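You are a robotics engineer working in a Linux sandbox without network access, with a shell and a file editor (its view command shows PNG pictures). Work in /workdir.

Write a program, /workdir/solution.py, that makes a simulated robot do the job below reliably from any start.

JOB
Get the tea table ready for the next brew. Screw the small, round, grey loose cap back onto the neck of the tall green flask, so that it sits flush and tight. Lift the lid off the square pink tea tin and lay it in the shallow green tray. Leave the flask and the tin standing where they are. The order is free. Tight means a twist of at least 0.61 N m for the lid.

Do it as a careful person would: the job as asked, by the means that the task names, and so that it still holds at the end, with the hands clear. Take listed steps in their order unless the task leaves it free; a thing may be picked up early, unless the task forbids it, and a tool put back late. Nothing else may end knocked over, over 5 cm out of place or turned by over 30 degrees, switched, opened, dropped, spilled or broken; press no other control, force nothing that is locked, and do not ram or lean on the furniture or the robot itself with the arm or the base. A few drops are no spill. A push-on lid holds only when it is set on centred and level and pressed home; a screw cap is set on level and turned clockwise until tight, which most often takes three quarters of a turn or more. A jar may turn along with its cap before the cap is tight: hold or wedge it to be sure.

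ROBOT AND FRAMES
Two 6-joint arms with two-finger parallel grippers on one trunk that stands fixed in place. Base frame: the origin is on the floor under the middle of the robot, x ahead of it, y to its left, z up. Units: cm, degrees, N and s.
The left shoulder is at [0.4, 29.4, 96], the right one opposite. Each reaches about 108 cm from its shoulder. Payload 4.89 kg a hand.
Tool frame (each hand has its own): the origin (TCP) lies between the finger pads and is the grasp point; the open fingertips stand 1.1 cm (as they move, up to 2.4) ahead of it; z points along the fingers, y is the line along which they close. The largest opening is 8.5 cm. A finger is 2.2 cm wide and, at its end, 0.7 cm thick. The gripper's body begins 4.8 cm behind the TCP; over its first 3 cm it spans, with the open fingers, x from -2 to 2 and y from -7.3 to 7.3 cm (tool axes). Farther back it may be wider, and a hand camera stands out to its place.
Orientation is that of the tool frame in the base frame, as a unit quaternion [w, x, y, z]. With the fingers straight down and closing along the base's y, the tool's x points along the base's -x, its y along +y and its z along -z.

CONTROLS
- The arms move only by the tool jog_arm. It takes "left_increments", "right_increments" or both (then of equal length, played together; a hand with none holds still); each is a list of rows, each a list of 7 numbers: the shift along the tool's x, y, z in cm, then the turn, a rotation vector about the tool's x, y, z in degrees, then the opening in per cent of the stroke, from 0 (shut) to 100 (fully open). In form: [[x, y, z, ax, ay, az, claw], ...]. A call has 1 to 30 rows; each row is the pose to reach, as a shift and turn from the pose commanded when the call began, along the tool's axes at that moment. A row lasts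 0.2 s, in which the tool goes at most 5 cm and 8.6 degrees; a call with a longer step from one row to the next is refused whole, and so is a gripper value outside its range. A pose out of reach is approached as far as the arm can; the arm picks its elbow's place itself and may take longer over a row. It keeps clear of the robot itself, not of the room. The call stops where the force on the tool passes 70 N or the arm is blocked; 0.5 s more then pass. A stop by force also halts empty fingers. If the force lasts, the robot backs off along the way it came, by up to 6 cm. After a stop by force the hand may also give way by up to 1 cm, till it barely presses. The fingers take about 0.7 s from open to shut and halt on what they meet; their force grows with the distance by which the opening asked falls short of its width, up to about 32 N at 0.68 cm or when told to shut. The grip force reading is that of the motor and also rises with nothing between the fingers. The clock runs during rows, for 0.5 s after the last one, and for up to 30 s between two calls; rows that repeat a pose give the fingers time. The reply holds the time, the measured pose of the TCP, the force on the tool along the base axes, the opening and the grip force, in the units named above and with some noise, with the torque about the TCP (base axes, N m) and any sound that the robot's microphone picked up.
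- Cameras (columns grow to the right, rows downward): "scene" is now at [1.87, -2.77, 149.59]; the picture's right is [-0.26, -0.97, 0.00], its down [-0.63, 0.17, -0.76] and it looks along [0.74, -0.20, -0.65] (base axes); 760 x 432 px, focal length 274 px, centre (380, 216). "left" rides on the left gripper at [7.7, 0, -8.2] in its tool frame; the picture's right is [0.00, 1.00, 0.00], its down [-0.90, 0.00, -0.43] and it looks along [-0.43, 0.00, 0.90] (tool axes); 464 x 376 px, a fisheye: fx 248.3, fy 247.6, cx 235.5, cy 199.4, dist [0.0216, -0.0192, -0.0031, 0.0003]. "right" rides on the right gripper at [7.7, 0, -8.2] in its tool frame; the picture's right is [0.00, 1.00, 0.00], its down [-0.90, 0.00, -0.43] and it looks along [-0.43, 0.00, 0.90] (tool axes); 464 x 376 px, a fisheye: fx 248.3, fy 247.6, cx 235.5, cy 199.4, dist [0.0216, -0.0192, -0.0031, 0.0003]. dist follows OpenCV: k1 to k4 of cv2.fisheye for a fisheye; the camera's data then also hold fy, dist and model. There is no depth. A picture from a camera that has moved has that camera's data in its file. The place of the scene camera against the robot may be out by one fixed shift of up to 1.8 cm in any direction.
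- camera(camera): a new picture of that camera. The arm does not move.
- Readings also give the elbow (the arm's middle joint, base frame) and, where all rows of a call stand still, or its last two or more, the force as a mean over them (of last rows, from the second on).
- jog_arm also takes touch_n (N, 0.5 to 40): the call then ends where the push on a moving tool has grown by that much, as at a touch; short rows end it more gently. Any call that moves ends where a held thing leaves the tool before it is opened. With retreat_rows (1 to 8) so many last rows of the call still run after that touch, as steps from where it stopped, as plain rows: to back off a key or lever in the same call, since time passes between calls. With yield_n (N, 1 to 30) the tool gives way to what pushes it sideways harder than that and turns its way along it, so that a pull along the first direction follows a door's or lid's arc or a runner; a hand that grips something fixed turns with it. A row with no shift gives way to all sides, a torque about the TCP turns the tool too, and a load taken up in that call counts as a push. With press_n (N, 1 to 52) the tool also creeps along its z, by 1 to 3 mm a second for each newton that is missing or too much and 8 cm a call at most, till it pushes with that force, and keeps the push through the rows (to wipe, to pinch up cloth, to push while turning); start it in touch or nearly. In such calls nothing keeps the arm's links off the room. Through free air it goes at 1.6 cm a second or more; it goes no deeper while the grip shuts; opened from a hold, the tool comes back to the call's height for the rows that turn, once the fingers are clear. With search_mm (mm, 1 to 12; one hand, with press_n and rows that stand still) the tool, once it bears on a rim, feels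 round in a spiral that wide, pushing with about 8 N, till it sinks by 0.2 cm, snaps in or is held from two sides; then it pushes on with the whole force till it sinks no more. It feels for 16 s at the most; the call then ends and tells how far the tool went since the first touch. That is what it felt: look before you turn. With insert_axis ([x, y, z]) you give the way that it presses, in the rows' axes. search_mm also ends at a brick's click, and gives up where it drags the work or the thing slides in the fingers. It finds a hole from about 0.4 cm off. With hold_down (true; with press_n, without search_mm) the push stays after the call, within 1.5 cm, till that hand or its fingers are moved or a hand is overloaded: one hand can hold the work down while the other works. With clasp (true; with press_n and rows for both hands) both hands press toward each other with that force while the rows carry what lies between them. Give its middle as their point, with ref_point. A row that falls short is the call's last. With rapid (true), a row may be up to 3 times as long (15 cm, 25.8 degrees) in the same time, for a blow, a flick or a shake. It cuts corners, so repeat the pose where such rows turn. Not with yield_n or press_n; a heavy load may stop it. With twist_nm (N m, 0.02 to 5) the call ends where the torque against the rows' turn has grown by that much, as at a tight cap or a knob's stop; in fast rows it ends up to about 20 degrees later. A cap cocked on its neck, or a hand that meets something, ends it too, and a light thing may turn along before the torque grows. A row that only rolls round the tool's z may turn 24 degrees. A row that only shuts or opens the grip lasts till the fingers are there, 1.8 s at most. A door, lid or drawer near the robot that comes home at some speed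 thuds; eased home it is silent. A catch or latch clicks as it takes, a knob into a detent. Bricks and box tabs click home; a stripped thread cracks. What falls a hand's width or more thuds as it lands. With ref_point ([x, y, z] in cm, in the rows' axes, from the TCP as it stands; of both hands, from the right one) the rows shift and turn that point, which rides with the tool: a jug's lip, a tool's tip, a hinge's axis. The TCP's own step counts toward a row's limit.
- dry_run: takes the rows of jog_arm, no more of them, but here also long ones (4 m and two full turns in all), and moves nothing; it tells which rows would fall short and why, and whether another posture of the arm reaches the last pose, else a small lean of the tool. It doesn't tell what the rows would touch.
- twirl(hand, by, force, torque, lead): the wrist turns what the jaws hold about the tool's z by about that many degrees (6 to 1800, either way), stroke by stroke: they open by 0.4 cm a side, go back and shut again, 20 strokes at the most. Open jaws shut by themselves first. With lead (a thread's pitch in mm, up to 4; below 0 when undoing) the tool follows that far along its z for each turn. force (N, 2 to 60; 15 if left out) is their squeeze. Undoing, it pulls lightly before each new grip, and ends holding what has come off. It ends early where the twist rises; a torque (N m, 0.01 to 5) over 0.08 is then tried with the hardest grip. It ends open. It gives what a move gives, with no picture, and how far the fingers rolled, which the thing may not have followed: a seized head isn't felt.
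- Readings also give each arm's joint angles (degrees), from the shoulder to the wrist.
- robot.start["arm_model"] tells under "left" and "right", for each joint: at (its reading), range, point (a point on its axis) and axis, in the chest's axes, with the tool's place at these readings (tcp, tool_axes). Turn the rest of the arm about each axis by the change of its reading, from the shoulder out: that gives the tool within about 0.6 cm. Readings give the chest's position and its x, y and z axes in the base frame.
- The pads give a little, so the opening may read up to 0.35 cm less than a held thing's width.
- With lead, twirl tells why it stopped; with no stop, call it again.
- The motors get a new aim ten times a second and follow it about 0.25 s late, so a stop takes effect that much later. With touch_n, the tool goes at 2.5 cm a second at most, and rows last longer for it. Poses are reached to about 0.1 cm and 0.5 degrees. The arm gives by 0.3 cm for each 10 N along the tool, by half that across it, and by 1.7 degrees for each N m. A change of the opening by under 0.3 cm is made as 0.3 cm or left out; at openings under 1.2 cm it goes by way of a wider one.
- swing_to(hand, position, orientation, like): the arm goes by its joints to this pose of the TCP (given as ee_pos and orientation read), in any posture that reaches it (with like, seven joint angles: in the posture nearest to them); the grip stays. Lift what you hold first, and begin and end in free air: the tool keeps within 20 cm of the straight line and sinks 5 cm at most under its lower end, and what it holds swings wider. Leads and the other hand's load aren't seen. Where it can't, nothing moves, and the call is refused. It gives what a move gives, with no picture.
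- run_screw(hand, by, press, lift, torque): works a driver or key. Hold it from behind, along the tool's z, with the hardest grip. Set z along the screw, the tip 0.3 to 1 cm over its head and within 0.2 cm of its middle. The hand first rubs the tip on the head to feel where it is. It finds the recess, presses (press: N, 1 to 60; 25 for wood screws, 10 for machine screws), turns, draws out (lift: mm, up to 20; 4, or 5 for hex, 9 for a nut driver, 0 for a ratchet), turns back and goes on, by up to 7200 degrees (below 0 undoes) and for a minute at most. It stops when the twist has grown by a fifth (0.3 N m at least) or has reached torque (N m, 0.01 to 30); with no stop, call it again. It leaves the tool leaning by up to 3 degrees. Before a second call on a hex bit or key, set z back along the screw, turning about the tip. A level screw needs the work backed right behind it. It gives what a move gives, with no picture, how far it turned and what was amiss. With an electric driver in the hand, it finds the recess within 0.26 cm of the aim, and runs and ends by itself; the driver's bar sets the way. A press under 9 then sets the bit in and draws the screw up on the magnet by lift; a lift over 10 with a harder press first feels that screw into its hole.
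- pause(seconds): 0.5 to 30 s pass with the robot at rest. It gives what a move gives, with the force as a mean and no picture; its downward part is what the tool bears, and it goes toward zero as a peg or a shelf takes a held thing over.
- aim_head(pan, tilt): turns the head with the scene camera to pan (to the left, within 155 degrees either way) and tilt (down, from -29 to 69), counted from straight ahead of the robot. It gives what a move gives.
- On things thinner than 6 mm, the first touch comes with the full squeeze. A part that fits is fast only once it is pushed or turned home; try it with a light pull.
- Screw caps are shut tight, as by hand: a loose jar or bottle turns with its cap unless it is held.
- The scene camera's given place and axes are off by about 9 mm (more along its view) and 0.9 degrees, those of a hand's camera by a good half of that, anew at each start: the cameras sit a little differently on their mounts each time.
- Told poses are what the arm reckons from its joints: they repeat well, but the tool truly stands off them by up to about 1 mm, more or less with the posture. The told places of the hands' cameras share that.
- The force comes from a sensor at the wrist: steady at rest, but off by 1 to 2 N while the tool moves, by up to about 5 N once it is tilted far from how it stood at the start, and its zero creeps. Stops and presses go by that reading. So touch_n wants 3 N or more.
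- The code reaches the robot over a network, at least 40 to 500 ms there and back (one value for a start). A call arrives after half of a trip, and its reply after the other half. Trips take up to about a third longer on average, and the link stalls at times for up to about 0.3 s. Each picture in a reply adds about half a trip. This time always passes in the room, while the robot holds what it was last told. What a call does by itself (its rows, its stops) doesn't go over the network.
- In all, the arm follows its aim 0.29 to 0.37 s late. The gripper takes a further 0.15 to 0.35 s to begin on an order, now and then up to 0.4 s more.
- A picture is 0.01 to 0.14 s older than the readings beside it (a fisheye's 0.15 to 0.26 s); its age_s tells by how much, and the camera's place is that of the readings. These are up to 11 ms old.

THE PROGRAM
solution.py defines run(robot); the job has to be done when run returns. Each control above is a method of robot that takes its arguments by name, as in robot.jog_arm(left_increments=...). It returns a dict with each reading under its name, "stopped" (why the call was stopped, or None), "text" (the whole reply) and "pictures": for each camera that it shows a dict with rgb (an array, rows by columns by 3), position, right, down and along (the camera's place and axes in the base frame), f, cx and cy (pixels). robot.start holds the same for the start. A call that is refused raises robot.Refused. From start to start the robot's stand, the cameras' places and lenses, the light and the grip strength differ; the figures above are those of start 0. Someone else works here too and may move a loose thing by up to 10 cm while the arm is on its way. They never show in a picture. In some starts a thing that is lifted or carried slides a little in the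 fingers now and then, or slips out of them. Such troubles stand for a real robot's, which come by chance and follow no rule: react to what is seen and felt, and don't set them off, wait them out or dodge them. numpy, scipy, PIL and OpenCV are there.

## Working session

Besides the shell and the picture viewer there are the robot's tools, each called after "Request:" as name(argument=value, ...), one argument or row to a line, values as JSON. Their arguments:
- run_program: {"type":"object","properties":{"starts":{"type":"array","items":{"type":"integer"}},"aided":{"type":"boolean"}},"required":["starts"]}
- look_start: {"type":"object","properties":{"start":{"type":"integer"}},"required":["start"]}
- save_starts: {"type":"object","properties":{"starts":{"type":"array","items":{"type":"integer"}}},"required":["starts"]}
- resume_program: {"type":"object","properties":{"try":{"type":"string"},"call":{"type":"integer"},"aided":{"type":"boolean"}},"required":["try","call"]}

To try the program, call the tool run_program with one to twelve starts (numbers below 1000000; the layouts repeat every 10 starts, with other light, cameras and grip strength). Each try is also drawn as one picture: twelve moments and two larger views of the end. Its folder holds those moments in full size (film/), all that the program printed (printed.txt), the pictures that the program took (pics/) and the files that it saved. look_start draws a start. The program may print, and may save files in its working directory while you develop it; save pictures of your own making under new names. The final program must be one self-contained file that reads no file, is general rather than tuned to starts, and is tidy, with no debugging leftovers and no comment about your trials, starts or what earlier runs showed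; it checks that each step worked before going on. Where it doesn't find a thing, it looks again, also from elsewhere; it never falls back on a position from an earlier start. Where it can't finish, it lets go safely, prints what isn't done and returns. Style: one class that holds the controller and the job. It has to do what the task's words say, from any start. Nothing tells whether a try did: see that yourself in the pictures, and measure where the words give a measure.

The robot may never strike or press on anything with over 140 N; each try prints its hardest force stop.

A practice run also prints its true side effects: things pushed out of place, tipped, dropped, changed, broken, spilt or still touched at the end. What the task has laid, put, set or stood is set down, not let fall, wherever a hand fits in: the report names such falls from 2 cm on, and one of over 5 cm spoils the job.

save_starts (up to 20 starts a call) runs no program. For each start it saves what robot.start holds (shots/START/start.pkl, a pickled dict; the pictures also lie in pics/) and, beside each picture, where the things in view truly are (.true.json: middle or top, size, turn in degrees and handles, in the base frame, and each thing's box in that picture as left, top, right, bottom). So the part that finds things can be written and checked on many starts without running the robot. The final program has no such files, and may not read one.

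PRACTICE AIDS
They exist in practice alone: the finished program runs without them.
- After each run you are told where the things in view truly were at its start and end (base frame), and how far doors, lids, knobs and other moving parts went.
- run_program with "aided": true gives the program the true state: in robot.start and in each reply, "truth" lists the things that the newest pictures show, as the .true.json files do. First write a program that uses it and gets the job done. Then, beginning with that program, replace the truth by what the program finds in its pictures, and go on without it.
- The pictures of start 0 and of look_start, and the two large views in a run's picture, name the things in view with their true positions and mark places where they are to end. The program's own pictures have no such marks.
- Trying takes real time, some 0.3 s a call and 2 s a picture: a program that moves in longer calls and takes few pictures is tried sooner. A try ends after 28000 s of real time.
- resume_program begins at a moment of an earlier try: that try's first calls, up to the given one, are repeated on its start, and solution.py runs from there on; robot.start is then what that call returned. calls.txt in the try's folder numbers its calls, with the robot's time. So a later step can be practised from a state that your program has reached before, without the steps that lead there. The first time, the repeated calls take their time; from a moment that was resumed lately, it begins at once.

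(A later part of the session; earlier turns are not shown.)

```bash
cd /workdir && cat dev/src/main.py | sed -n 1,400p
```

```text
"""Lays the lid of the tea tin in the tray and screws the cap onto the flask."""
import itertools

import cv2
import numpy as np
from scipy.optimize import least_squares
from scipy.spatial.transform import Rotation


class TeaTable:
    """The controller of both arms and their cameras, and the job itself.

    Units are cm, degrees, N and N m. A tool pose is (position, axes). The place of a thing is
    [x, y, height of its foot over the table, yaw, tilt about x, tilt about y].
    """

    SIDE = {'left': 1, 'right': -1}
    # Poses of the left hand for a look over the whole table: x, y, z, heading, pitch. The right one mirrors them.
    SURVEY = [(55, 22, 120, 0, 90), (66, 24, 116, -60, 90), (66, 24, 116, 70, 90), (66, 24, 117, 0, 110),
              (52, 22, 118, 0, 65)]
    SURVEY_SHIFTS = [(0, 0), (-2, 12), (4, -5), (-8, 6)]
    # Balls that cover an open hand: x, y, z in the tool frame, and radius.
    BALLS = np.array([(x, side * y, z, radius) for side in (1, -1) for x, y, z, radius in [
        (0.7, 4.6, 0, 0.45), (-0.7, 4.6, 0, 0.45), (0, 5, -3, 1.6), (0, 5.3, -6.3, 2.5), (8.2, 0.5, -9.8, 3),
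        (-1.3, 0, -11, 4.5), (0, 0, -17, 4.5), (0, 0, -24, 6.5)]])
    # Convex parts, each a list of cross-sections: height, half length, half width, corner radius.
    SHAPES = {
        'flask': [[(0, 5, 5, 5), (19.4, 5, 5, 5), (20.4, 4.65, 4.65, 4.65), (24, 2.55, 2.55, 2.55)],
                  [(24, 2.55, 2.55, 2.55), (25.8, 2.55, 2.55, 2.55)]],
        'cap': [[(1.8, 2.87, 2.87, 2.87)]],
        'tin': [[(0, 3.65, 3.65, 1.1), (9.8, 3.65, 3.65, 1.1)], [(9.8, 3.8, 3.8, 1.3), (11.5, 3.8, 3.8, 1.3)]],
        'lid': [[(0, 3.8, 3.8, 1.3), (1.7, 3.8, 3.8, 1.3)]],
        'tray': [[(0, 8.6, 5.6, 0.3), (3, 8.85, 5.85, 0.3)]],
    }
    SYMMETRY = {'tin': 90, 'lid': 90, 'tray': 180}
    LEAST_SCORE = {'flask': 0.2, 'cap': 0.65, 'tin': 0.35, 'lid': 0.45, 'tray': 0.4}
    LEAST_SHARE = {'flask': 0.35, 'cap': 0.75, 'tin': 0.7, 'lid': 0.6, 'tray': 0.45}
    LID_ON_TIN = np.array([0, 0, 9.8, 0, 0, 0])
    LID_FEET = (0.2, 2, 10.5)   # a loose lid lies flat, on the rim of the tray or on the tin
    WOOD = (0.22, -0.31)        # log(red / green) and log(blue / green) of the table top
    TRAVEL = 33.0               # height over the table at which a hand clears everything
    RIM = 25.8                  # height of the flask's mouth
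    TIGHT = 0.9                 # twist aimed at
    TIGHT_ENOUGH = 0.72         # twist accepted where the grip can give no more
    ATTEMPTS = 6

    def __init__(self, robot):
        self.robot = robot
        self.state = robot.start
        self.base = {hand: np.array(robot.start['arm_model'][hand]['point'][0][:2]) for hand in self.SIDE}
        self.claw = {hand: 100.0 for hand in self.SIDE}
        self.entered = {hand: [] for hand in self.SIDE}
        self.carried = {hand: [] for hand in self.SIDE}
        self.mount = {hand: np.zeros(6) for hand in self.SIDE}
        self.shifts = itertools.cycle(self.SURVEY_SHIFTS)
        self.table = None
        self.places = {}
        self.bearing = 0
        self.lid_loose = False
        self.cap_fetched = False

    # ---------------------------------------------------------------- arms

    @staticmethod
    def frame(heading=0.0, pitch=90.0):
        """Tool axes for fingers that point along the heading, by pitch below the level."""
        turn = Rotation.from_euler('ZY', [heading, pitch - 90], degrees=True)
        return (turn * Rotation.from_quat([0, 1, 0, 0])).as_matrix()

    def pose(self, hand):
        w, x, y, z = self.state[hand + '_orientation']
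        return np.array(self.state[hand + '_ee_pos'], float), Rotation.from_quat([x, y, z, w]).as_matrix()

    def height(self, hand):
        return self.pose(hand)[0][2] - self.table

    def over(self, place, height):
        return np.array([place[0], place[1], self.table + height])

    def jog(self, steps, **options):
        """Plays rows of shifts and turns. Tells whether a touch that was asked for has ended them."""
        rows = {hand + '_increments': [[*map(float, step), self.claw[hand]] for step in steps[hand]] for hand in steps}
        self.state = self.robot.jog_arm(**rows, **options)
        stopped = self.state['stopped']
        if stopped and 'search_mm' not in options and 'as was asked' not in stopped:
            raise RuntimeError(stopped)
        if 'out of reach' in self.state['text']:
            raise RuntimeError('a pose is out of reach')
        return bool(stopped)

    def move(self, goals, stride=3.5, **options):
        """Takes each hand in a straight line to its pose."""
        ways = {}
        for hand, (position, axes) in goals.items():
            here, now = self.pose(hand)
            ways[hand] = np.r_[now.T @ (position - here), Rotation.from_matrix(now.T @ axes).as_rotvec(degrees=True)]
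        count = max(max(np.linalg.norm(way[:3]) / stride, np.linalg.norm(way[3:]) / 7) for way in ways.values())
        count = int(np.clip(np.ceil(count), 1, 29))
        shares = np.minimum(np.arange(1, count + 2) / count, 1)
        return self.jog({hand: np.outer(shares, way) for hand, way in ways.items()}, **options)

    def go(self, hand, position, axes=None, **options):
        return self.move({hand: (position, self.pose(hand)[1] if axes is None else axes)}, **options)

    def lift(self, hand, by, **options):
        position, axes = self.pose(hand)
        return self.go(hand, self.in_reach(hand, position + [0, 0, by], axes), **options)

    def grip(self, hand, opening):
        self.claw[hand] = float(opening)
        self.jog({hand: np.zeros((2, 6))})
        return self.state[hand + '_gripper_width']

    def press(self, hand, force, **options):
        return self.jog({hand: np.zeros((4, 6))}, press_n=force, **options)

    def in_reach(self, hand, position, axes):
        """The position, drawn toward the arm's base as far as the arm needs to reach it."""
        wrist = position - 24 * axes[:, 2]
        out = wrist[:2] - self.base[hand]
        limit = 9.5 + np.sqrt(81.7 ** 2 - (wrist[2] - self.state['chest position'][2]) ** 2)
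        return position - np.r_[out, 0] * max(1 - limit / np.linalg.norm(out), 0)

    def fly(self, hand, place, axes):
        """Takes a hand over a place at the travel height, or as near as it reaches."""
        self.go(hand, self.in_reach(hand, self.over(place, self.TRAVEL), axes), axes)

    def descend(self, hand, position, axes):
        """Turns a hand at the travel height, and brings it down along its fingers."""
        self.fly(hand, position + axes[:, 2] / axes[2, 2] * (self.table + self.TRAVEL - position[2]), axes)
        self.go(hand, position, axes)

    def enter(self, hand, position, axes, **options):
        """A move of an open hand that comes in from the side, noted for the way back."""
        self.entered[hand].append(self.pose(hand))
        return self.go(hand, position, axes, **options)

    def carry(self, hand, position, axes=None, **options):
        """A move of a hand with a load, noted so that the load can be put back."""
        self.carried[hand].append(self.pose(hand))
        touched = self.go(hand, position, axes, **options)
        if self.state[hand + '_gripper_width'] < 4:
            raise RuntimeError(f'the {hand} hand has lost its load')
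        return touched

    def release(self, hand):
        self.carried[hand].clear()
        if hand == 'left' and self.bearing > 4:
            self.bear_down(4)
        if self.claw[hand] < 100:
            self.grip(hand, 100)

    def withdraw(self, hand):
        """Puts back what a hand still carries, opens it and takes it up to the travel height the way it came."""
        while self.carried[hand] and self.grip(hand, 0) > 4:
            self.go(hand, *self.carried[hand].pop(), touch_n=6)
        self.release(hand)
        while self.entered[hand]:
            self.go(hand, *self.entered[hand].pop())
        if self.height(hand) < self.TRAVEL - 1:
            self.lift(hand, 3)
            self.fly(hand, *self.pose(hand))

    def park(self, hand):
        self.withdraw(hand)
        self.fly(hand, (52, 24 * self.SIDE[hand]), self.frame())

    def balls(self, hand, position, axes):
        """The middles and radii of balls that cover an open hand and its wrist."""
        wrist = position - 24 * axes[:, 2]
        back = np.r_[self.base[hand] - wrist[:2], 0]
        middles = np.vstack([position + self.BALLS[:, :3] @ axes.T, wrist + 10 * back / np.linalg.norm(back)])
        return middles, np.r_[self.BALLS[:, 3], 7]

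    def clear(self, hand, position, axes):
        """Whether a hand stays off the table, the other hand, the flask, the tin and the walls of the tray."""
        balls, radii = self.balls(hand, position, axes)
        other = 'left' if hand == 'right' else 'right'
        gaps = [balls[:, 2] - self.table]
        for middle, radius in zip(*self.balls(other, *self.pose(other))):
            gaps.append(np.linalg.norm(balls - middle, axis=1) - radius - 1)
        for name in self.places.keys() & {'flask', 'tin', 'tray'}:
            local = (balls - self.over(self.places[name], 0)) @ self.attitude(self.places[name])
            for part in self.SHAPES[name]:
                top, *plan = np.max(part, axis=0)
                aside = self.outside(local, *plan)
                aside = np.abs(aside + 0.35) - 0.35 if name == 'tray' else aside
                gaps.append(np.hypot(np.maximum(aside, 0), np.maximum(local[:, 2] - top, 0)))
        return np.all(np.array(gaps) > radii)

    def grip_pose(self, place, turn, pitch, shift):
        """The pose of a hand at the cap or the lid, turned and pitched against its axes and shifted from its middle."""
        attitude = self.attitude(place)
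        offset = [0, 0, 0.9] + shift * self.frame(turn)[:, 0]
        return self.over(place, place[2]) + attitude @ offset, attitude @ self.frame(turn, pitch)

    def choose_grip(self, hand, place, period, shifts=(0,)):
        """The plainest turn, pitch and shift of a grip that has room all the way in."""
        turns = [turn for turn in sorted(range(-180, 181, period), key=abs) if abs(place[3] + turn) <= 150]
        for pitch, shift, turn in itertools.product((90, 76, 104, 64, 52), shifts, turns):
            position, axes = self.grip_pose(place, turn, pitch, shift)
            if axes[2, 2] < -0.75 and all(self.clear(hand, position - k * axes[:, 2], axes) for k in range(0, 25, 3)):
                return turn, pitch, shift
        raise RuntimeError(f'the {hand} hand has no room for its grip')

    # ---------------------------------------------------------------- pictures

    def look(self, hand):
        """A picture of a hand's camera, with its colours told against those of the table."""
        view = dict(self.robot.camera(camera=hand)['pictures'][hand], hand=hand)
        rgb = cv2.GaussianBlur(view['rgb'].astype(np.float32), (0, 0), 0.7)
        logs = np.log(rgb + 4)
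        tint = logs[..., [0, 2]] - logs[..., [1]]
        wood = np.array(self.WOOD)
        for tolerance in (0.15, 0.08):
            like = (np.linalg.norm(tint - wood, axis=2) < tolerance) & (rgb[..., 1] > 50) & (tint[..., 0] > 0.14)
            if like.sum() > 500:
                wood = np.median(tint[like], axis=0)
        view['red'], view['blue'] = (tint - wood).astype(np.float32).transpose(2, 0, 1).copy()
        view['light'] = np.log(rgb.mean(axis=2) + 4)
        view['dark'] = rgb.max(axis=2) < 55
        return view

    def eye(self, view, mount=None):
        """The place and axes of the camera, corrected by the error of its mount."""
        mount = self.mount[view['hand']] if mount is None else mount
        axes = np.array([view['right'], view['down'], view['along']]).T
        return view['position'] + axes @ mount[:3], axes @ Rotation.from_rotvec(mount[3:], degrees=True).as_matrix()

    def sample(self, view, image, points, unseen=np.nan):
        """The values of a fisheye image at an array of points in the room."""
        eye, axes = self.eye(view)
        x, y, z = np.moveaxis((points - eye) @ axes, -1, 0)
        radius = np.hypot(x, y) + 1e-9
        angle = np.arctan2(radius, z)
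        scale = np.where(angle < 1.0, angle * np.polyval([*view['dist'][::-1], 1], angle ** 2) / radius, 1e3)
        columns = (view['cx'] + view['f'] * x * scale).astype(np.float32)
        rows = (view['cy'] + view['fy'] * y * scale).astype(np.float32)
        return cv2.remap(image, columns, rows, cv2.INTER_LINEAR, borderValue=unseen)

    @staticmethod
    def grid(centre, half, step, z):
        ticks = np.arange(-half, half + step / 2, step)
        x, y = np.meshgrid(centre[0] + ticks, centre[1] + ticks, indexing='ij')
        return np.dstack([x, y, np.full_like(x, z)])

    # ---------------------------------------------------------------- calibration on the grain of the table

    def grain(self, view, points):
        """The fine pattern of the wood at a grid of points, and where wood is seen."""
        wood = (np.abs(view['red']) < 0.13) & (np.abs(view['blue'] + 0.08) < 0.17) & ~view['dark']
        mask = self.sample(view, wood.astype(np.float32), points, 0) > 0.99
        weight = mask.astype(np.float32)
        light = self.sample(view, view['light'], points, 0) * weight
        fine, broad = (cv2.GaussianBlur(light, (0, 0), sigma) / (cv2.GaussianBlur(weight, (0, 0), sigma) + 1e-4)
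                       for sigma in (1, 4))
        return (fine - broad) * weight, mask

    def table_height(self, views, centre):
        """The height at which the views agree best on the grain."""
        def agreement(z):
            total = 0
            maps = [self.grain(view, self.grid(centre, 40, 0.6, z)) for view in views]
            for (a, seen_a), (b, seen_b) in itertools.combinations(maps, 2):
                a, b = (np.clip(m[seen_a & seen_b], -0.03, 0.03) for m in (a, b))
                total += a @ b / (np.sqrt((a @ a) * (b @ b)) + 0.05)
            return total
        return max(np.arange(60.0, 100.0), key=agreement)

    @staticmethod
    def match(first, second, reach, half=9):
        """Cells of one grain map, and where the same patches lie in another."""
        margin = half + reach
        both = cv2.erode((first[1] & second[1]).astype(np.uint8), np.ones((2 * half + 3,) * 2), borderValue=0)
        both[:margin] = both[-margin:] = both[:, :margin] = both[:, -margin:] = 0
        corners = cv2.goodFeaturesToTrack(first[0], 70, 0.002, 10, mask=both, blockSize=11)
        found = []
        for c, r in [] if corners is None else corners[:, 0].astype(int):
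            fit = cv2.matchTemplate(second[0][r - margin:r + margin + 1, c - margin:c + margin + 1],
                                    first[0][r - half:r + half + 1, c - half:c + half + 1], cv2.TM_CCOEFF_NORMED)
            a, b = np.unravel_index(fit.argmax(), fit.shape)
            if fit[a, b] < 0.7 or min(a, b) == 0 or max(a, b) == 2 * reach:
                continue
            near = fit[a - 1:a + 2, b - 1:b + 2].astype(float)
            slope = np.array([near[2, 1] - near[0, 1], near[1, 2] - near[1, 0]]) / 2
            cross = (near[2, 2] + near[0, 0] - near[0, 2] - near[2, 0]) / 4
            bend = np.array([[near[:, 1] @ [1, -2, 1], cross], [cross, near[1] @ [1, -2, 1]]])
            if np.linalg.eigvalsh(-bend)[0] > 0.02:
                found.append([(r, c), np.array([r + a, c + b]) - reach - np.linalg.solve(bend, slope)])
        return np.reshape(found, (-1, 2, 2))

    def calibrate(self, views, centre, table):
        """Finds the error of a camera's mount that makes its views meet on the table. Gives the table's height."""
        hand, step = views[0]['hand'], 0.2
        unknown = np.r_[self.mount[hand], table]
        for reach in (10, 3):
            points = self.grid(centre, 42, step, unknown[6])
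            maps = [self.grain(view, points) for view in views]
            pairs = []
            for pair in itertools.combinations(range(len(views)), 2):
                spots = points[0, 0] + step * self.match(maps[pair[0]], maps[pair[1]], reach) @ np.eye(2, 3)
                eyes = [self.eye(views[k]) for k in pair]
                pairs.append([(k, (spots[:, n] - eyes[n][0]) @ eyes[n][1]) for n, k in enumerate(pair)])

            def gaps(values):
                eyes = [self.eye(view, values[:6]) for view in views]

                def hits(k, rays):
                    rays = rays @ eyes[k][1].T
                    return eyes[k][0][:2] + rays[:, :2] * (values[6] - eyes[k][0][2]) / rays[:, 2:]
                return np.concatenate([values[:6] * 0.1] + [(hits(*a) - hits(*b)).ravel() for a, b in pairs])

            for scale in (0.4, 0.1):
                unknown = least_squares(gaps, unknown, loss='cauchy', f_scale=scale).x
            self.mount[hand] = unknown[:6]
        if np.sum(np.abs(gaps(unknown)) < 0.15) < 150:
            self.mount[hand] = np.zeros(6)
            raise RuntimeError('the views do not agree on the table')
        return unknown[6]

    # ---------------------------------------------------------------- finding things

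    @staticmethod
    def likeness(name, view):
        """How much each pixel has the colour of a thing, from 0 to 1."""
        red, blue = view['red'], view['blue']
        if name == 'flask':
            like = np.minimum((-red - 0.33) / 0.15, (blue + 0.2) / 0.1)
        elif name == 'tray':
            like = np.minimum((-red - 0.28) / 0.15, (-blue - 0.05) / 0.12)
        elif name == 'cap':
            like = np.minimum((blue - red - 0.07) / 0.12, (0.26 - np.abs(red + blue)) / 0.1) * ~view['dark']
        else:
            like = (red + blue - 0.1) / 0.17
        return np.clip(like, 0, 1).astype(np.float32)

    @staticmethod
    def contrast(name, view):
        """An image that falls evenly from about 1 to 0 across the outline of a thing."""
        red, blue = view['red'], view['blue']
        if name in ('flask', 'tray'):
            return np.clip(-red / 0.55, -0.3, 1.2)
        if name == 'cap':
            grey, not_green, bright = (blue - red) / 0.35, (red + 0.6) / 0.25, (view['light'] - 3.9) / 0.6
            return np.clip(np.min([grey, not_green, bright], axis=0), -0.3, 1.3)
        return np.clip(blue / 0.3, -0.3, 1.2)

    @staticmethod
    def outside(points, length, width, corner):
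        """How far points lie outside a rounded rectangle; below 0 within it."""
        beyond = np.abs(points[..., :2]) - [length - corner, width - corner]
        return np.linalg.norm(np.maximum(beyond, 0), axis=-1) + np.minimum(beyond.max(axis=-1), 0) - corner

    def search(self, name, views, around, half, feet=(0,)):
        """The place near another where the views show the colour and plan of a thing best, and its score."""
        step, pad = 0.5, 20
        sections = self.SHAPES[name][0][:3] if name == 'flask' else self.SHAPES[name][-1][-1:]
        images = [self.likeness(name, view) for view in views]
        found = []
        for foot in feet:
            maps = []
            for section in sections:
                points = self.grid(around, half + pad * step, step, self.table + foot + section[0])
                seen = np.array([self.sample(view, image, points) for view, image in zip(views, images)])
                maps.append(np.nansum(seen, axis=0) / np.maximum(np.isfinite(seen).sum(axis=0), 0.6 * len(views)))
            for yaw in range(0, self.SYMMETRY.get(name, 1), 10):
                local = self.grid((0, 0), 12, step, 0) @ Rotation.from_euler('z', yaw, degrees=True).as_matrix()
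                score = 0
                for section, seen in zip(sections, maps):
                    out = self.outside(local, *section[1:])
                    inside, ring = out < 0, (out > 0.4) & (out < 1.9)
                    score += cv2.filter2D(seen, -1, inside / inside.sum() - ring / ring.sum())[pad:-pad, pad:-pad]
                row, column = np.unravel_index(score.argmax(), score.shape)
                found.append((np.r_[points[row + pad, column + pad, :2], foot, yaw, 0, 0], score.max() / len(maps)))
        return max(found, key=lambda item: item[1])

    @staticmethod
    def attitude(place):
        tilt = Rotation.from_rotvec([place[4], place[5], 0], degrees=True)
        return (tilt * Rotation.from_euler('z', place[3], degrees=True)).as_matrix()

    def corners(self, name, place):
        """The corner points of each part of a thing at a place."""
        angles = np.radians(np.arange(3.75, 360, 7.5))
        ring = np.c_[np.cos(angles), np.sin(angles), 0 * angles]
        parts = [np.vstack([np.sign(ring) * [a - r, b - r, 0] + ring * r + [0, 0, z] for z, a, b, r in part])
                 for part in self.SHAPES[name]]
        return [self.over(place, place[2]) + part @ self.attitude(place).T for part in parts]

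    def edges(self, name, view, place, reach):
        """Seeks the outline of a thing in a view. Gives a function that tells how far, at some place, the model's
        outline misses it, and the number of spots tried. Outlines are cast onto the level of the thing's top."""
        eye = self.eye(view)[0]
        level = self.corners(name, place)[-1][:, 2].max()
        pixel = (eye[2] - level) / view['f']

        def cast(at):
            return [eye[:2] + (part[:, :2] - eye[:2]) * (level - eye[2]) / (part[:, 2:] - eye[2])
                    for part in self.corners(name, at)]
```

```bash
cd /workdir && sed -n 400,800p dev/src/main.py; cat dev/src/shim.py; cat dev/build.py; ls dev; ls
```

```text
        parts = cast(place)
        every = np.vstack(parts)
        starts = np.cumsum([0] + [len(part) for part in parts])
        hulls = [start + cv2.convexHull(part.astype(np.float32), returnPoints=False)[:, 0]
                 for start, part in zip(starts, parts)]
        weights, normals = [], []
        for hull in hulls[:1] if name == 'flask' and self.cap_fetched else hulls:
            others = [every[other].astype(np.float32) for other in hulls if other is not hull]
            loop = np.r_[hull, hull[0]]
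            sides = np.diff(every[loop], axis=0)
            run = np.r_[0, np.cumsum(np.linalg.norm(sides, axis=1))]
            for distance in np.arange(0.01, run[-1], 0.25):
                i = np.searchsorted(run, distance) - 1
                share = (distance - run[i]) / (run[i + 1] - run[i])
                weight = np.zeros(len(every))
                weight[loop[i:i + 2]] = 1 - share, share
                if all(cv2.pointPolygonTest(other, tuple(weight @ every), True) < -0.05 for other in others):
                    weights.append(weight)
                    normals.append(sides[i, ::-1] * [1, -1] / (run[i + 1] - run[i]))
        weights, normals = np.array(weights), np.array(normals)
        spots = weights @ every
        ticks = np.arange(-reach - 4 * pixel, reach + 4 * pixel, pixel / 2)
        across = spots[:, None] + normals[:, None] * ticks[:, None]
        profile = self.sample(view, self.contrast(name, view), np.dstack([across, np.full(across.shape[:2], level)]))
        kernel = np.array([[1, 2, 3, 3, 2, 0, -2, -3, -3, -2, -1]]) / 11
        fall = np.nan_to_num(cv2.filter2D(profile, -1, kernel))[:, 5:-5]
        peak = np.clip(fall.argmax(axis=1), 1, fall.shape[1] - 2)
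        before, top, after = (fall[np.arange(len(fall)), peak + d] for d in (-1, 0, 1))
        good = (top > 0.15) & (top >= before) & (top >= after)
        offsets = ticks[5:-5][peak] + pixel / 4 * (before - after) / (before + after - 2 * top - 1e-6)
        seen = spots + normals * offsets[:, None]
        return lambda at: np.sum((seen - weights @ np.vstack(cast(at))) * normals, axis=1)[good], len(spots)

    def fit(self, name, views, guess, free=(0, 1, 3)):
        """Moves a place along its free entries till the outline fits the views. Also gives the share that fits."""
        place, free = np.array(guess, float), list(free)
        for reach in (1.5, 1.0, 0.6, 0.35, 0.35)[len(free) < 6:]:
            outlines = [self.edges(name, view, place, reach) for view in views]

            def misses(values):
                at = place.copy()
                at[free] = values[1:]
                gaps = [outline(at) - values[0] for outline, _ in outlines]
                return np.concatenate([[2 * values[0]], 0.002 * (at - guess), *gaps])

            result = least_squares(misses, np.r_[0, place[free]], loss='cauchy', f_scale=max(reach / 5, 0.08))
            place[free] = result.x[1:]
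        return place, np.sum(np.abs(result.fun[7:]) < 0.18) / sum(count for _, count in outlines)

    def survey(self):
        """Looks over the whole table with both hands, from new viewpoints each time, for the things without a place."""
        views = {hand: [] for hand in self.SIDE}
        ahead, aside = next(self.shifts)
        for x, y, z, heading, pitch in self.SURVEY:
            self.move({hand: ([x + ahead, side * (y + aside), z], self.frame(side * heading, pitch))
                       for hand, side in self.SIDE.items()})
            for hand in self.SIDE:
                views[hand].append(self.look(hand))
        if self.table is None:
            rough = self.table_height(views['left'], (75, 24))
            heights = [self.calibrate(views[hand], (75, 24 * side), rough) for hand, side in self.SIDE.items()]
            self.table = np.mean(heights)
        for name in self.SHAPES:
            if name not in self.places and (name != 'lid' or self.lid_loose):
                feet = self.LID_FEET if name == 'lid' else (0,)
                place, score = max((self.search(name, seen, (75, 0), 55, feet) for seen in views.values()),
                                   key=lambda item: item[1])
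                if score > self.LEAST_SCORE[name]:
                    self.places[name] = place

    def locate(self, *names):
        if not self.places.keys() >= set(names):
            self.survey()
        for name in names:
            if name not in self.places:
                raise RuntimeError(f'the {name} is not to be found')

    def measure(self, name, views, feet=(0,), free=(0, 1, 3)):
        """Measures the place of a thing at or near the one where it was last seen."""
        found, score = self.search(name, views, self.places[name], 14, feet)
        place, share = max((self.fit(name, views, guess, free) for guess in (found, self.places[name])),
                           key=lambda item: item[1])
        if score < self.LEAST_SCORE[name] or share < self.LEAST_SHARE[name]:
            raise RuntimeError(f'the {name} is not in sight')
        period = self.SYMMETRY.get(name)
        place[3] = (place[3] + period / 2) % period - period / 2 if period else 0
        self.places[name] = place
        return place

    def hover(self, name, hand):
        """Measures a thing from above. The hand follows one that was moved, and turns round one that is hidden."""
        for heading in (0, 0, 80, -80, 0):
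            before = self.places[name]
            self.fly(hand, before, self.frame(heading))
            seen = self.attempt(self.measure, name, [self.look(hand)])
            if seen and np.linalg.norm(self.places[name][:2] - before[:2]) < 3:
                return self.places[name]
        raise RuntimeError(f'the {name} is not where it was')

    def confirm(self, name, hand):
        """Measures a thing again just before a hand takes it."""
        before = self.places[name]
        place = self.measure(name, [self.look(hand)])
        if np.linalg.norm(place[:2] - before[:2]) > 1:
            raise RuntimeError(f'the {name} has been moved')
        return place

    # ---------------------------------------------------------------- the lid

    def take_lid(self, middle, axes):
        """Grips the lid, which is nearly as wide as the jaws open. A finger that lands on it shows by its lever."""
        for _ in range(6):
            self.go('left', middle - 3 * axes[:, 2], axes)
            self.go('left', middle - 2.6 * axes[:, 2], axes)
            zero = np.array(self.state['left_torque'])
            self.go('left', middle + 0.3 * axes[:, 2], axes, stride=0.3, touch_n=4)
            if (middle - self.pose('left')[0]) @ axes[:, 2] < 1.1:
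                break
            self.press('left', 6)
            middle = middle - np.sign((self.state['left_torque'] - zero) @ axes[:, 0]) * 0.18 * axes[:, 1]
            self.go('left', self.pose('left')[0] - 1.5 * axes[:, 2])
        else:
            raise RuntimeError('the fingers do not get round the lid')
        if not 7.8 < self.grip('left', 0) < 8.4:
            raise RuntimeError('the grip missed the lid')

    def pull_lid(self):
        """Pulls the gripped lid off while the right hand holds the tin."""
        tin = self.places['tin']
        axes, ahead = self.frame(tin[3], 33), self.frame(tin[3], 0)[:, 2]
        hold = self.over(tin, 5.7) - 1.8 * ahead
        for position in (self.over((52, -22), 22), hold - 20 * ahead + [0, 0, 12], hold - 9 * ahead):
            self.enter('right', position, axes)
        if self.enter('right', hold, axes, touch_n=6) or not 7.0 < self.grip('right', 0) < 7.7:
            raise RuntimeError('the grip missed the tin')
        self.lid_loose = True
        for by, stride in ((1.5, 0.25), (2.5, 1)):
            self.carry('left', self.pose('left')[0] + [0, 0, by], stride=stride)
        if self.state['left_force'][2] < -10:
            raise RuntimeError('the lid does not come off')
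        self.withdraw('right')

    def find_lid(self):
        """Measures the place and tilt of the loose lid from three sides, from as near as there is room."""
        self.locate('lid')
        lid = self.places['lid']
        spot = self.over(lid, max(14, lid[2] + 8))
        while not all(self.clear('left', spot, self.frame(heading)) for heading in range(-90, 91, 30)):
            spot[2] += 2
        self.descend('left', spot, self.frame(-90))
        views = [self.look('left')]
        for heading in (0, 90):
            self.go('left', spot, self.frame(heading))
            views.append(self.look('left'))
        self.go('left', spot, self.frame())
        self.withdraw('left')
        return self.measure('lid', views, self.LID_FEET, free=range(6))

    def in_tray(self, lid):
        tray = self.places['tray']
        local = (self.corners('lid', lid)[0] - self.over(tray, 0)) @ self.attitude(tray)
        return np.all(np.abs(local) < [8.6, 5.6, 3.6])

    def move_lid(self, lid):
        """Takes the lid off the tin, or up from where it has fallen, and lays it in the tray."""
        grip = self.choose_grip('left', lid, 90, (0, -1.3, 1.3))
        position, axes = self.grip_pose(lid, *grip)
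        self.descend('left', position - 4.8 * axes[:, 2], axes)
        if not self.lid_loose:
            position, axes = self.grip_pose(self.confirm('tin', 'left') + self.LID_ON_TIN, *grip)
        self.take_lid(position, axes)
        if lid[2] > 8:
            self.pull_lid()
        else:
            self.carry('left', self.pose('left')[0] - 4 * axes[:, 2], stride=1)
            self.carry('left', self.pose('left')[0] + axes[:, 2] / axes[2, 2] * (15 - self.height('left')))
        self.set_lid_down(*grip[1:])

    def set_lid_down(self, pitch, shift):
        """Looks at the tray past the lid in the hand, and lowers the lid into it till it touches."""
        self.places.pop('lid', None)
        tray = self.places['tray']
        axes = self.frame(tray[3] - 90)
        self.carry('left', self.over(tray, 15) - 7 * axes[:, 0], axes)
        tray = self.measure('tray', [self.look('left')])
        spot = self.over(tray, 0) + shift * axes[:, 0]
        for height in (15, 6):
            self.carry('left', self.over(spot, height), self.frame(tray[3] - 90, pitch))
        if not self.carry('left', self.over(spot, 0.6), stride=0.3, touch_n=4) or self.height('left') > 3.5:
            raise RuntimeError('the lid does not reach the floor of the tray')
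        self.release('left')
        self.places['lid'] = tray
        self.withdraw('left')

    def lay_lid(self):
        self.locate('tray', 'tin')
        self.hover('tray', 'left')
        lid = self.find_lid() if self.lid_loose else self.hover('tin', 'left') + self.LID_ON_TIN
        if not self.in_tray(lid):
            self.move_lid(lid)
            if not self.in_tray(self.find_lid()):
                raise RuntimeError('the lid does not lie flat in the tray')

    # ---------------------------------------------------------------- the cap

    def bear_down(self, force):
        """Has the left hand press the flask onto the table, and keep that up."""
        self.bearing = force
        self.press('left', force, insert_axis=[1, 0, 0], hold_down=True)

    def approach_flask(self, height):
        """Brings the open left hand up to the flask from the side. Gives its axes."""
        flask, axes = self.places['flask'], self.frame(-30, 0)
        self.enter('left', self.over(flask, self.TRAVEL) - 20 * axes[:, 2], axes)
        self.enter('left', self.over(flask, height) - 13 * axes[:, 2], axes)
        return axes

    def hold_flask(self):
        """Takes the flask by its shoulder with the left hand, while the right one keeps it in sight."""
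        self.hover('flask', 'right')
        axes = self.approach_flask(22)
        for gap in (9, 5.5, 0):
            flask = self.confirm('flask', 'right')
            if self.enter('left', self.over(flask, 22) - gap * axes[:, 2], axes, touch_n=5):
                raise RuntimeError('the hand has met the flask')
        if not 6.8 < self.grip('left', 80) < 8.0:
            raise RuntimeError('the grip missed the flask')
        self.bear_down(12)
        self.grip('left', 0)
        self.bear_down(24)

    def take_cap(self, cap, axes):
        position = self.over(cap, cap[2] + 0.9 + 1.1 * abs(axes[2, 0])) - 1.45 * axes[:, 2]
        self.go('right', position - 2.2 * axes[:, 2], axes)
        if self.go('right', position, axes, touch_n=5) or not 5.4 < self.grip('right', 0) < 6.3:
            raise RuntimeError('the grip missed the cap')

    def fetch_cap(self):
        """Takes the cap from the table, lowers it onto the neck and feels round till it sinks."""
        cap = self.hover('cap', 'right')
        position, axes = self.grip_pose(cap, *self.choose_grip('right', cap, 30))
        self.descend('right', position - 7 * axes[:, 2], axes)
        self.take_cap(self.confirm('cap', 'right'), axes)
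        held = self.pose('right')[0] - self.over(self.places.pop('cap'), 0)
        self.cap_fetched = True
        flask = self.places['flask']
        for place in (cap, flask):
            self.carry('right', self.in_reach('right', self.over(place, self.RIM + 2.2) + held, axes))
        self.carry('right', self.over(flask, self.RIM + 1.2) + held, axes)
        if not self.carry('right', self.over(flask, self.RIM - 4) + held, stride=0.3, touch_n=4):
            raise RuntimeError('the cap does not meet the neck')
        if self.height('right') - held[2] > self.RIM - 0.6:
            self.press('right', 8, search_mm=6)

    def inspect_cap(self):
        """Lets go of the cap and looks at it on the flask. Gives its place and how it lies."""
        flask = self.places['flask']
        self.release('right')
        spot = self.in_reach('right', self.over(flask, self.RIM + 6), self.frame())
        self.lift('right', self.RIM + 3.5 - self.height('right'))
        self.go('right', spot)
        self.go('right', spot, self.frame())
        view = self.look('right')
        guess, score = self.search('cap', [view], flask, 2, (self.RIM - 1.1, self.RIM))
        if score < 0.48:
            self.cap_fetched = False
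            raise RuntimeError('the cap is not on the flask')
        cap, share = self.fit('cap', [view], guess, free=(0, 1, 2))
        leaning = max(self.fit('cap', [view], np.r_[flask[:2], self.RIM - 0.7, 0, tilt], free=(0, 1, 2, 4, 5))[1]
                      for tilt in ((18, 0), (-18, 0), (0, 18), (0, -18)))
        if share < max(leaning - 0.08, 0.6):
            return cap, 'crooked'
        if cap[2] < self.RIM - 0.55:
            return cap, 'seated'
        face = self.sample(view, view['light'], self.grid(cap, 1.7, 0.2, self.table + cap[2] + 1.8))
        return cap, 'upside down' if face.std() > 0.2 else 'crooked'

    def turn_cap_over(self, cap):
        """Has the left hand turn over a cap that lies upside down on the neck."""
        self.park('right')
        self.withdraw('left')
        axes = self.approach_flask(self.RIM + 1.1)
        middle = self.over(cap, self.RIM + 1.1)
        if self.go('left', middle, axes, touch_n=5) or not 5.4 < self.grip('left', 0) < 6.0:
            raise RuntimeError('the grip missed the cap')
        rolled = axes @ Rotation.from_euler('z', 174, degrees=True).as_matrix()
        self.carry('left', middle + [0, 0, 5])
        self.carry('left', middle + [0, 0, 5], rolled)
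        self.carry('left', self.over(self.places['flask'], self.RIM + 0.7), stride=0.3, touch_n=4)
        self.release('left')
        self.go('left', middle - 10 * axes[:, 2])
        self.withdraw('left')

    def tighten(self, cap):
        """Turns the cap clockwise for one stroke of the wrist, or till the twist has risen.

        Tells whether the cap has stood the twist from the outset, as only a tight one does after a fresh grip.
        """
        zero, twist, turned, end = self.state['right_torque'][2], 0.0, 0, 300
        self.take_cap(cap, self.frame(158))
        while twist < self.TIGHT and turned < end:
            turn = 15 if twist < 0.3 and turned >= 12 else 4
            self.jog({'right': np.outer([0.5, 1], [0, 0, 0, 0, 0, turn])}, press_n=12)
            twist = max(twist, self.state['right_torque'][2] - zero)
            turned += turn
            if twist >= 0.3:
                end = min(end, turned + 24)
        return twist >= self.TIGHT_ENOUGH and turned <= 36

    def screw_cap(self):
        self.locate('flask', *([] if self.cap_fetched else ['cap']))
        self.hold_flask()
        if not self.cap_fetched:
            self.fetch_cap()
        tight = False
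        for heading in (0, 90) * 5:
            cap, lie = self.inspect_cap()
            if lie == 'upside down':
                self.turn_cap_over(cap)
                self.hold_flask()
            elif lie == 'crooked':
                self.take_cap(np.r_[self.places['flask'][:2], self.RIM - 1.1], self.frame(heading))
                self.press('right', 8, search_mm=6)
                tight = False
            elif not tight:
                tight = self.tighten(cap)
            else:
                return
        raise RuntimeError('the cap does not come to sit flush and tight')

    # ---------------------------------------------------------------- the whole job

    def attempt(self, step, *arguments):
        """Runs a step. Tells whether it worked, and prints why where it did not."""
        try:
            step(*arguments)
        except (RuntimeError, ValueError, self.robot.Refused) as trouble:
            print('Trouble:', trouble)
            return False
        return True

    def work(self):
        """Does both parts. After a trouble the hands let go, and the part is taken up again from what is seen."""
        pending = {'screwing the cap on tight': self.screw_cap, 'laying the lid in the tray': self.lay_lid}
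        for _ in range(self.ATTEMPTS):
            for name, part in list(pending.items()):
                if self.attempt(part):
                    del pending[name]
                else:
                    self.places.clear()
                if self.table is not None:
                    for hand in ('right', 'left'):
                        self.attempt(self.park, hand)
        print('Not done: ' + ' and '.join(pending) if pending else 'The lid lies in the tray and the cap is tight.')


def run(robot):
    TeaTable(robot).work()


import pickle as _pickle
class _Spy:
    def __init__(s, robot):
        s._r = robot; s.start = robot.start; s.Refused = robot.Refused; s.n = 0; s.log = []; s.last = robot.start; s.out = open('trace.txt', 'w'); s.seen = {}
    def say(s, *a):
        print(*a, file=s.out, flush=True)
    def __getattr__(s, name):
        def call(**k):
            import sys
            f = sys._getframe(1); st = []
            while f and f.f_code.co_name != 'run':
                st.append(f.f_code.co_name); f = f.f_back
            r = getattr(s._r, name)(**k); s.n += 1
            head = f"{s.n} t{r.get('time_s')} {'<'.join(x for x in st if x not in ('jog','work','spy'))} {name if name!='jog_arm' else ''} " + str({a: b for a, b in k.items() if 'incr' not in a} or '')
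            if 'left_ee_pos' in r:
                s.last = r
                for h in ('left', 'right'):
                    if h + '_increments' in k or k.get('hand') == h:
                        head += f" {h[0].upper()} {r[h+'_ee_pos']} F{r[h+'_force']} T{r[h+'_torque']} w{r[h+'_gripper_width']} g{r[h+'_grip_force']} j{r[h+'_joint angles'][-1]}"
                if 'right_increments' in k and 'left_increments' not in k and r['left_gripper_width'] < 8.3: head += '(L' + f" z{r['left_ee_pos'][2]} F{r['left_force'][2]} w{r['left_gripper_width']} g{r['left_grip_force']})"
                for l in r['text'].split('\n'):
                    if l and not l.startswith(('left_', 'right_', 'time_s', 'chest', 'head pan', 'left joints', 'right joints', 'taken')): head += ' | ' + l
            s.say(head)
            if name == 'camera':
                s.log.append(dict(n=s.n, cam=k['camera'], pic=r['pictures'][k['camera']], truth=r.get('truth'), read={a: b for a, b in s.last.items() if a not in ('pictures', 'truth')}, stack=st))
                for t in r.get('truth') or []:
                    key = (t['name'], tuple(t.get('size', ())))
                    if t['name'] == 'mug': key = ('mug', round(t.get('yaw', 0) / 20))
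                    now = (*t['centre'], t.get('yaw', 0), t.get('tilt', 0))
                    if key in s.seen and np.abs((np.array(now) - s.seen[key]) * [1, 1, 1, .05, .1]).max() > 0.04:
                        s.say('      TRUE', key, now)
                    if key not in s.seen and t['name'] in ('lid', 'tea flask', 'tea tin', 'kit tray'): s.say('      FIRST', key, now)
                    s.seen[key] = now
            return r
        return call


def run(robot):
    spy = _Spy(robot); job = TeaTable(spy)
    def wrap(name):
        inner = getattr(job, name)
        def spy_(*a, **k):
            r = inner(*a, **k); spy.say('    ', name, [x for x in a if isinstance(x, (str, float, int))], [np.round(x, 2).tolist() if x is not None and not isinstance(x, (str, bool, np.bool_)) else x for x in (r if isinstance(r, tuple) else [r])]); return r
        setattr(job, name, spy_)
    for name in WATCH:
        if hasattr(job, name): wrap(name)
    try:
        (globals().get('experiment') or TeaTable.work)(job)
    finally:
        _pickle.dump(spy.log, open('log.pkl', 'wb'))
WATCH = ('search', 'fit', 'calibrate', 'inspect_cap', 'tighten', 'choose_grip', 'in_tray')
import sys
s=open('/workdir/dev/src/main.py').read()
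if '#VISION#' in s: s=s.replace('#VISION#',open('/workdir/dev/src/vision.py').read().rstrip('\n'))
if len(sys.argv)>1 and sys.argv[1]=='dev':
    s+=open('/workdir/dev/src/shim.py').read()
    for f in sys.argv[2:]: s+='\n'+open(f).read()
open('/workdir/solution.py','w').write(s); compile(s,'solution.py','exec'); print('built',len(s.split('\n')),'lines')
base.py
build.py
cal.pkl
cam.py
caps.pkl
col.py
e1.py
e10.py
e2.py
e3.py
e4.py
e5.py
e6.py
e7.py
e8.py
e9.py
flasks.pkl
kin.py
lids.pkl
mont.py
showlog.py
src
summary.py
t10.py
t11.py
t12.py
t13.py
t14.py
t15.py
t16.py
t17.py
t2.py
t3.py
t4.py
t5.py
t6.py
t7.py
t8.py
t9.py
t_cal.py
t_fit.py
tr.sh
vis.py
x1.py
x10.py
x11.py
x2.py
x3.py
x4.py
x5.py
x6.py
x7.py
x8.py
x9.py
dev
m.png
m_a.png
m_b.png
m_c.png
pics
runs
shots
solution.py
start0
summ.py
z1.png
z2.png
```

```bash
cd /workdir && python dev/build.py dev && cp dev/src/main.py dev/src/main_v30.py && cat dev/tr.sh && cat dev/summary.py
```

```text
built 812 lines
#!/bin/bash
grep -vE "survey" /workdir/runs/$1/trace.txt | sed -E "s/move<go<//; s/<attempt(<experiment)?//g; s/<screw_cap//; s/<lay_lid//; s/<spy_//; s/the force on the tool changed by as much as was asked.*/TOUCH/" | cut -c1-${2:-170}
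import sys,glob,re,pickle,numpy as np
for d in sorted(sum([glob.glob(f'/workdir/runs/{a}*') for a in sys.argv[1:]],[])):
    try: L=open(d+'/trace.txt').read().split('\n')
    except: print(d,'no trace'); continue
    print('==',d.split('/')[-1], open(d+'/printed.txt').read().strip()[:300])
    for i,l in enumerate(L):
        if ' | ' in l:
            extra=l.split(' | ',1)[1]
            if 'force on the tool changed' in extra and 'heard' not in extra: continue
            if extra=='heard: pop': continue
            print('   ',l.split(' ')[0],l.split(' ')[2],extra[:200])
```

Request:
run_program(
  starts=[23,24,25,26,27,28],
  aided=true,
)

```text
start 23: the program ran to its end; ended at 243 s after 142 calls; force stops 0; side effects: none; picture: runs/030_start23/film.png
truly, at the start (base frame, cm): tea flask middle [75.0, -15.0, 92.9], turned 0.0 degrees; tea tin middle [77.0, 5.0, 85.6], turned 0.0 degrees; lid middle [77.0, 5.0, 90.7], turned 0.0 degrees; kit tray middle [73.0, 22.0, 81.5], turned 0.0 degrees
truly, at the end (base frame, cm): tea flask middle [75.0, -14.9, 92.9], turned 0.0 degrees; tea tin middle [77.0, 5.1, 85.6], turned 0.0 degrees; lid middle [75.0, -14.9, 105.3], turned 98.0 degrees; lid middle [73.2, 22.2, 81.3], turned -90.0 degrees; kit tray middle [73.0, 22.0, 81.5], turned 0.0 degrees
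truly, parts that move: kettle lid turns from 0 (shut) to 82 (open) degrees: -0 at the start, -0 to -0 on the way, -0 at the end; kettle switch turns from 0 (shut) to 14 (open) degrees: 0 at the start, 0 to 0 on the way, 0 at the end; first aid drawer slides from 0 (shut) to 312 (open) mm: 0 at the start, 0 to 0 on the way, 0 at the end; tea drawer slides from 0 (shut) to 312 (open) mm: 0 at the start, 0 to 0 on the way, 0 at the end
The lid lies in the tray and the cap is tight.

start 24: the program ran to its end; ended at 261 s after 143 calls; force stops 0; side effects: none; picture: runs/030_start24/film.png
truly, at the start (base frame, cm): tea flask middle [70.0, -10.0, 92.9], turned 0.0 degrees; tea tin middle [72.0, 10.0, 85.6], turned 0.0 degrees
truly, at the end (base frame, cm): tea flask middle [70.1, -10.2, 92.9], turned 0.0 degrees; tea tin middle [72.0, 9.8, 85.6], turned 0.0 degrees; lid middle [70.1, -10.2, 105.3], turned 98.0 degrees; lid middle [67.8, 26.8, 81.3], turned -90.0 degrees; kit tray middle [68.0, 27.0, 81.5], turned 0.0 degrees
truly, parts that move: kettle lid turns from 0 (shut) to 82 (open) degrees: -0 at the start, -0 to -0 on the way, -0 at the end; first aid drawer slides from 0 (shut) to 312 (open) mm: 0 at the start, 0 to 0 on the way, 0 at the end; kettle switch turns from 0 (shut) to 14 (open) degrees: 0 at the start, 0 to 0 on the way, 0 at the end; tea drawer slides from 0 (shut) to 312 (open) mm: 0 at the start, 0 to 0 on the way, 0 at the end
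The lid lies in the tray and the cap is tight.

start 25: the program ran to its end; ended at 259 s after 142 calls; force stops 0; side effects: none; picture: runs/030_start25/film.png
truly, at the start (base frame, cm): tea flask middle [75.0, -10.0, 92.9], turned 0.0 degrees; tea tin middle [77.0, 10.0, 85.6], turned 0.0 degrees
truly, at the end (base frame, cm): tea flask middle [75.0, -10.1, 92.9], turned -1.0 degrees; tea tin middle [77.0, 10.0, 85.6], turned 0.0 degrees; lid middle [75.0, -10.1, 105.3], turned 98.0 degrees; lid middle [73.0, 26.8, 81.3], turned -90.0 degrees; kit tray middle [73.0, 27.0, 81.5], turned 0.0 degrees
truly, parts that move: first aid drawer slides from 0 (shut) to 312 (open) mm: 0 at the start, 0 to 0 on the way, 0 at the end; kettle lid turns from 0 (shut) to 82 (open) degrees: -0 at the start, -0 to -0 on the way, -0 at the end; kettle switch turns from 0 (shut) to 14 (open) degrees: 0 at the start, 0 to 0 on the way, 0 at the end; tea drawer slides from 0 (shut) to 312 (open) mm: 0 at the start, 0 to 0 on the way, 0 at the end
The lid lies in the tray and the cap is tight.

start 26: the program ran to its end; ended at 237 s after 142 calls; force stops 0; side effects: none; picture: runs/030_start26/film.png
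truly, at the start (base frame, cm): tea flask middle [75.0, -15.0, 92.9], turned 0.0 degrees; tea tin middle [77.0, 5.0, 85.6], turned 0.0 degrees
truly, at the end (base frame, cm): tea flask middle [75.0, -15.1, 92.9], turned 0.0 degrees; tea tin middle [77.0, 5.2, 85.6], turned 0.0 degrees; lid middle [75.0, -15.1, 105.3], turned 98.0 degrees; lid middle [73.0, 22.1, 81.3], turned -90.0 degrees; kit tray middle [73.0, 22.0, 81.5], turned 0.0 degrees
truly, parts that move: kettle lid turns from 0 (shut) to 82 (open) degrees: -0 at the start, -0 to -0 on the way, -0 at the end; kettle switch turns from 0 (shut) to 14 (open) degrees: 0 at the start, 0 to 0 on the way, 0 at the end; first aid drawer slides from 0 (shut) to 312 (open) mm: 0 at the start, 0 to 0 on the way, 0 at the end; tea drawer slides from 0 (shut) to 312 (open) mm: 0 at the start, 0 to 0 on the way, 0 at the end
The lid lies in the tray and the cap is tight.

start 27: the program ran to its end; ended at 284 s after 142 calls; force stops 0; side effects: none; picture: runs/030_start27/film.png
truly, at the start (base frame, cm): tea flask middle [70.0, -10.0, 92.9], turned 0.0 degrees; tea tin middle [72.0, 10.0, 85.6], turned 0.0 degrees
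truly, at the end (base frame, cm): tea flask middle [70.0, -10.0, 92.9], turned 0.0 degrees; tea tin middle [72.0, 9.9, 85.6], turned 0.0 degrees; lid middle [70.0, -10.0, 105.3], turned 98.0 degrees; lid middle [68.0, 26.9, 81.3], turned -90.0 degrees; kit tray middle [68.0, 27.0, 81.5], turned 0.0 degrees
truly, parts that move: kettle lid turns from 0 (shut) to 82 (open) degrees: -0 at the start, -0 to -0 on the way, -0 at the end; first aid drawer slides from 0 (shut) to 312 (open) mm: 0 at the start, 0 to 0 on the way, 0 at the end; kettle switch turns from 0 (shut) to 14 (open) degrees: 0 at the start, 0 to 0 on the way, 0 at the end; tea drawer slides from 0 (shut) to 312 (open) mm: 0 at the start, 0 to 0 on the way, 0 at the end
The lid lies in the tray and the cap is tight.

start 28: the program ran to its end; ended at 498 s after 279 calls; force stops 0; side effects: tea flask/cap was dropped, not set down; picture: runs/030_start28/film.png
truly, at the start (base frame, cm): tea flask middle [75.0, -10.0, 92.9], turned 0.0 degrees; tea tin middle [77.0, 10.0, 85.6], turned 0.0 degrees
truly, at the end (base frame, cm): tea flask middle [75.1, -10.1, 92.9], turned 0.0 degrees; tea tin middle [77.0, 10.0, 85.6], turned 0.0 degrees; lid middle [73.0, 26.7, 81.3], turned -90.0 degrees; kit tray middle [73.0, 27.0, 81.5], turned 0.0 degrees
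truly, parts that move: first aid drawer slides from 0 (shut) to 312 (open) mm: 0 at the start, 0 to 0 on the way, 0 at the end; kettle lid turns from 0 (shut) to 82 (open) degrees: -0 at the start, -0 to -0 on the way, -0 at the end; kettle switch turns from 0 (shut) to 14 (open) degrees: 0 at the start, 0 to 0 on the way, 0 at the end; tea drawer slides from 0 (shut) to 312 (open) mm: 0 at the start, 0 to 0 on the way, 0 at the end
Trouble: the grip missed the cap
Trouble: the cap is not on the flask
Trouble: the cap is not in sight
Trouble: the cap is not in sight
Trouble: the cap is not in sight
Trouble: the cap is not in sight
Trouble: the cap is not in sight
Trouble: the cap is not where it was
Trouble: the cap is not to be found
Trouble: the cap is not in sight
Trouble: the cap is not in sight
Trouble: the cap is not in sight
Trouble: the cap is not in sight
Trouble: the cap is not in sight
Trouble: the cap is not where it was
Trouble: the cap is not to be found
Not done: screwing the cap on tight
```

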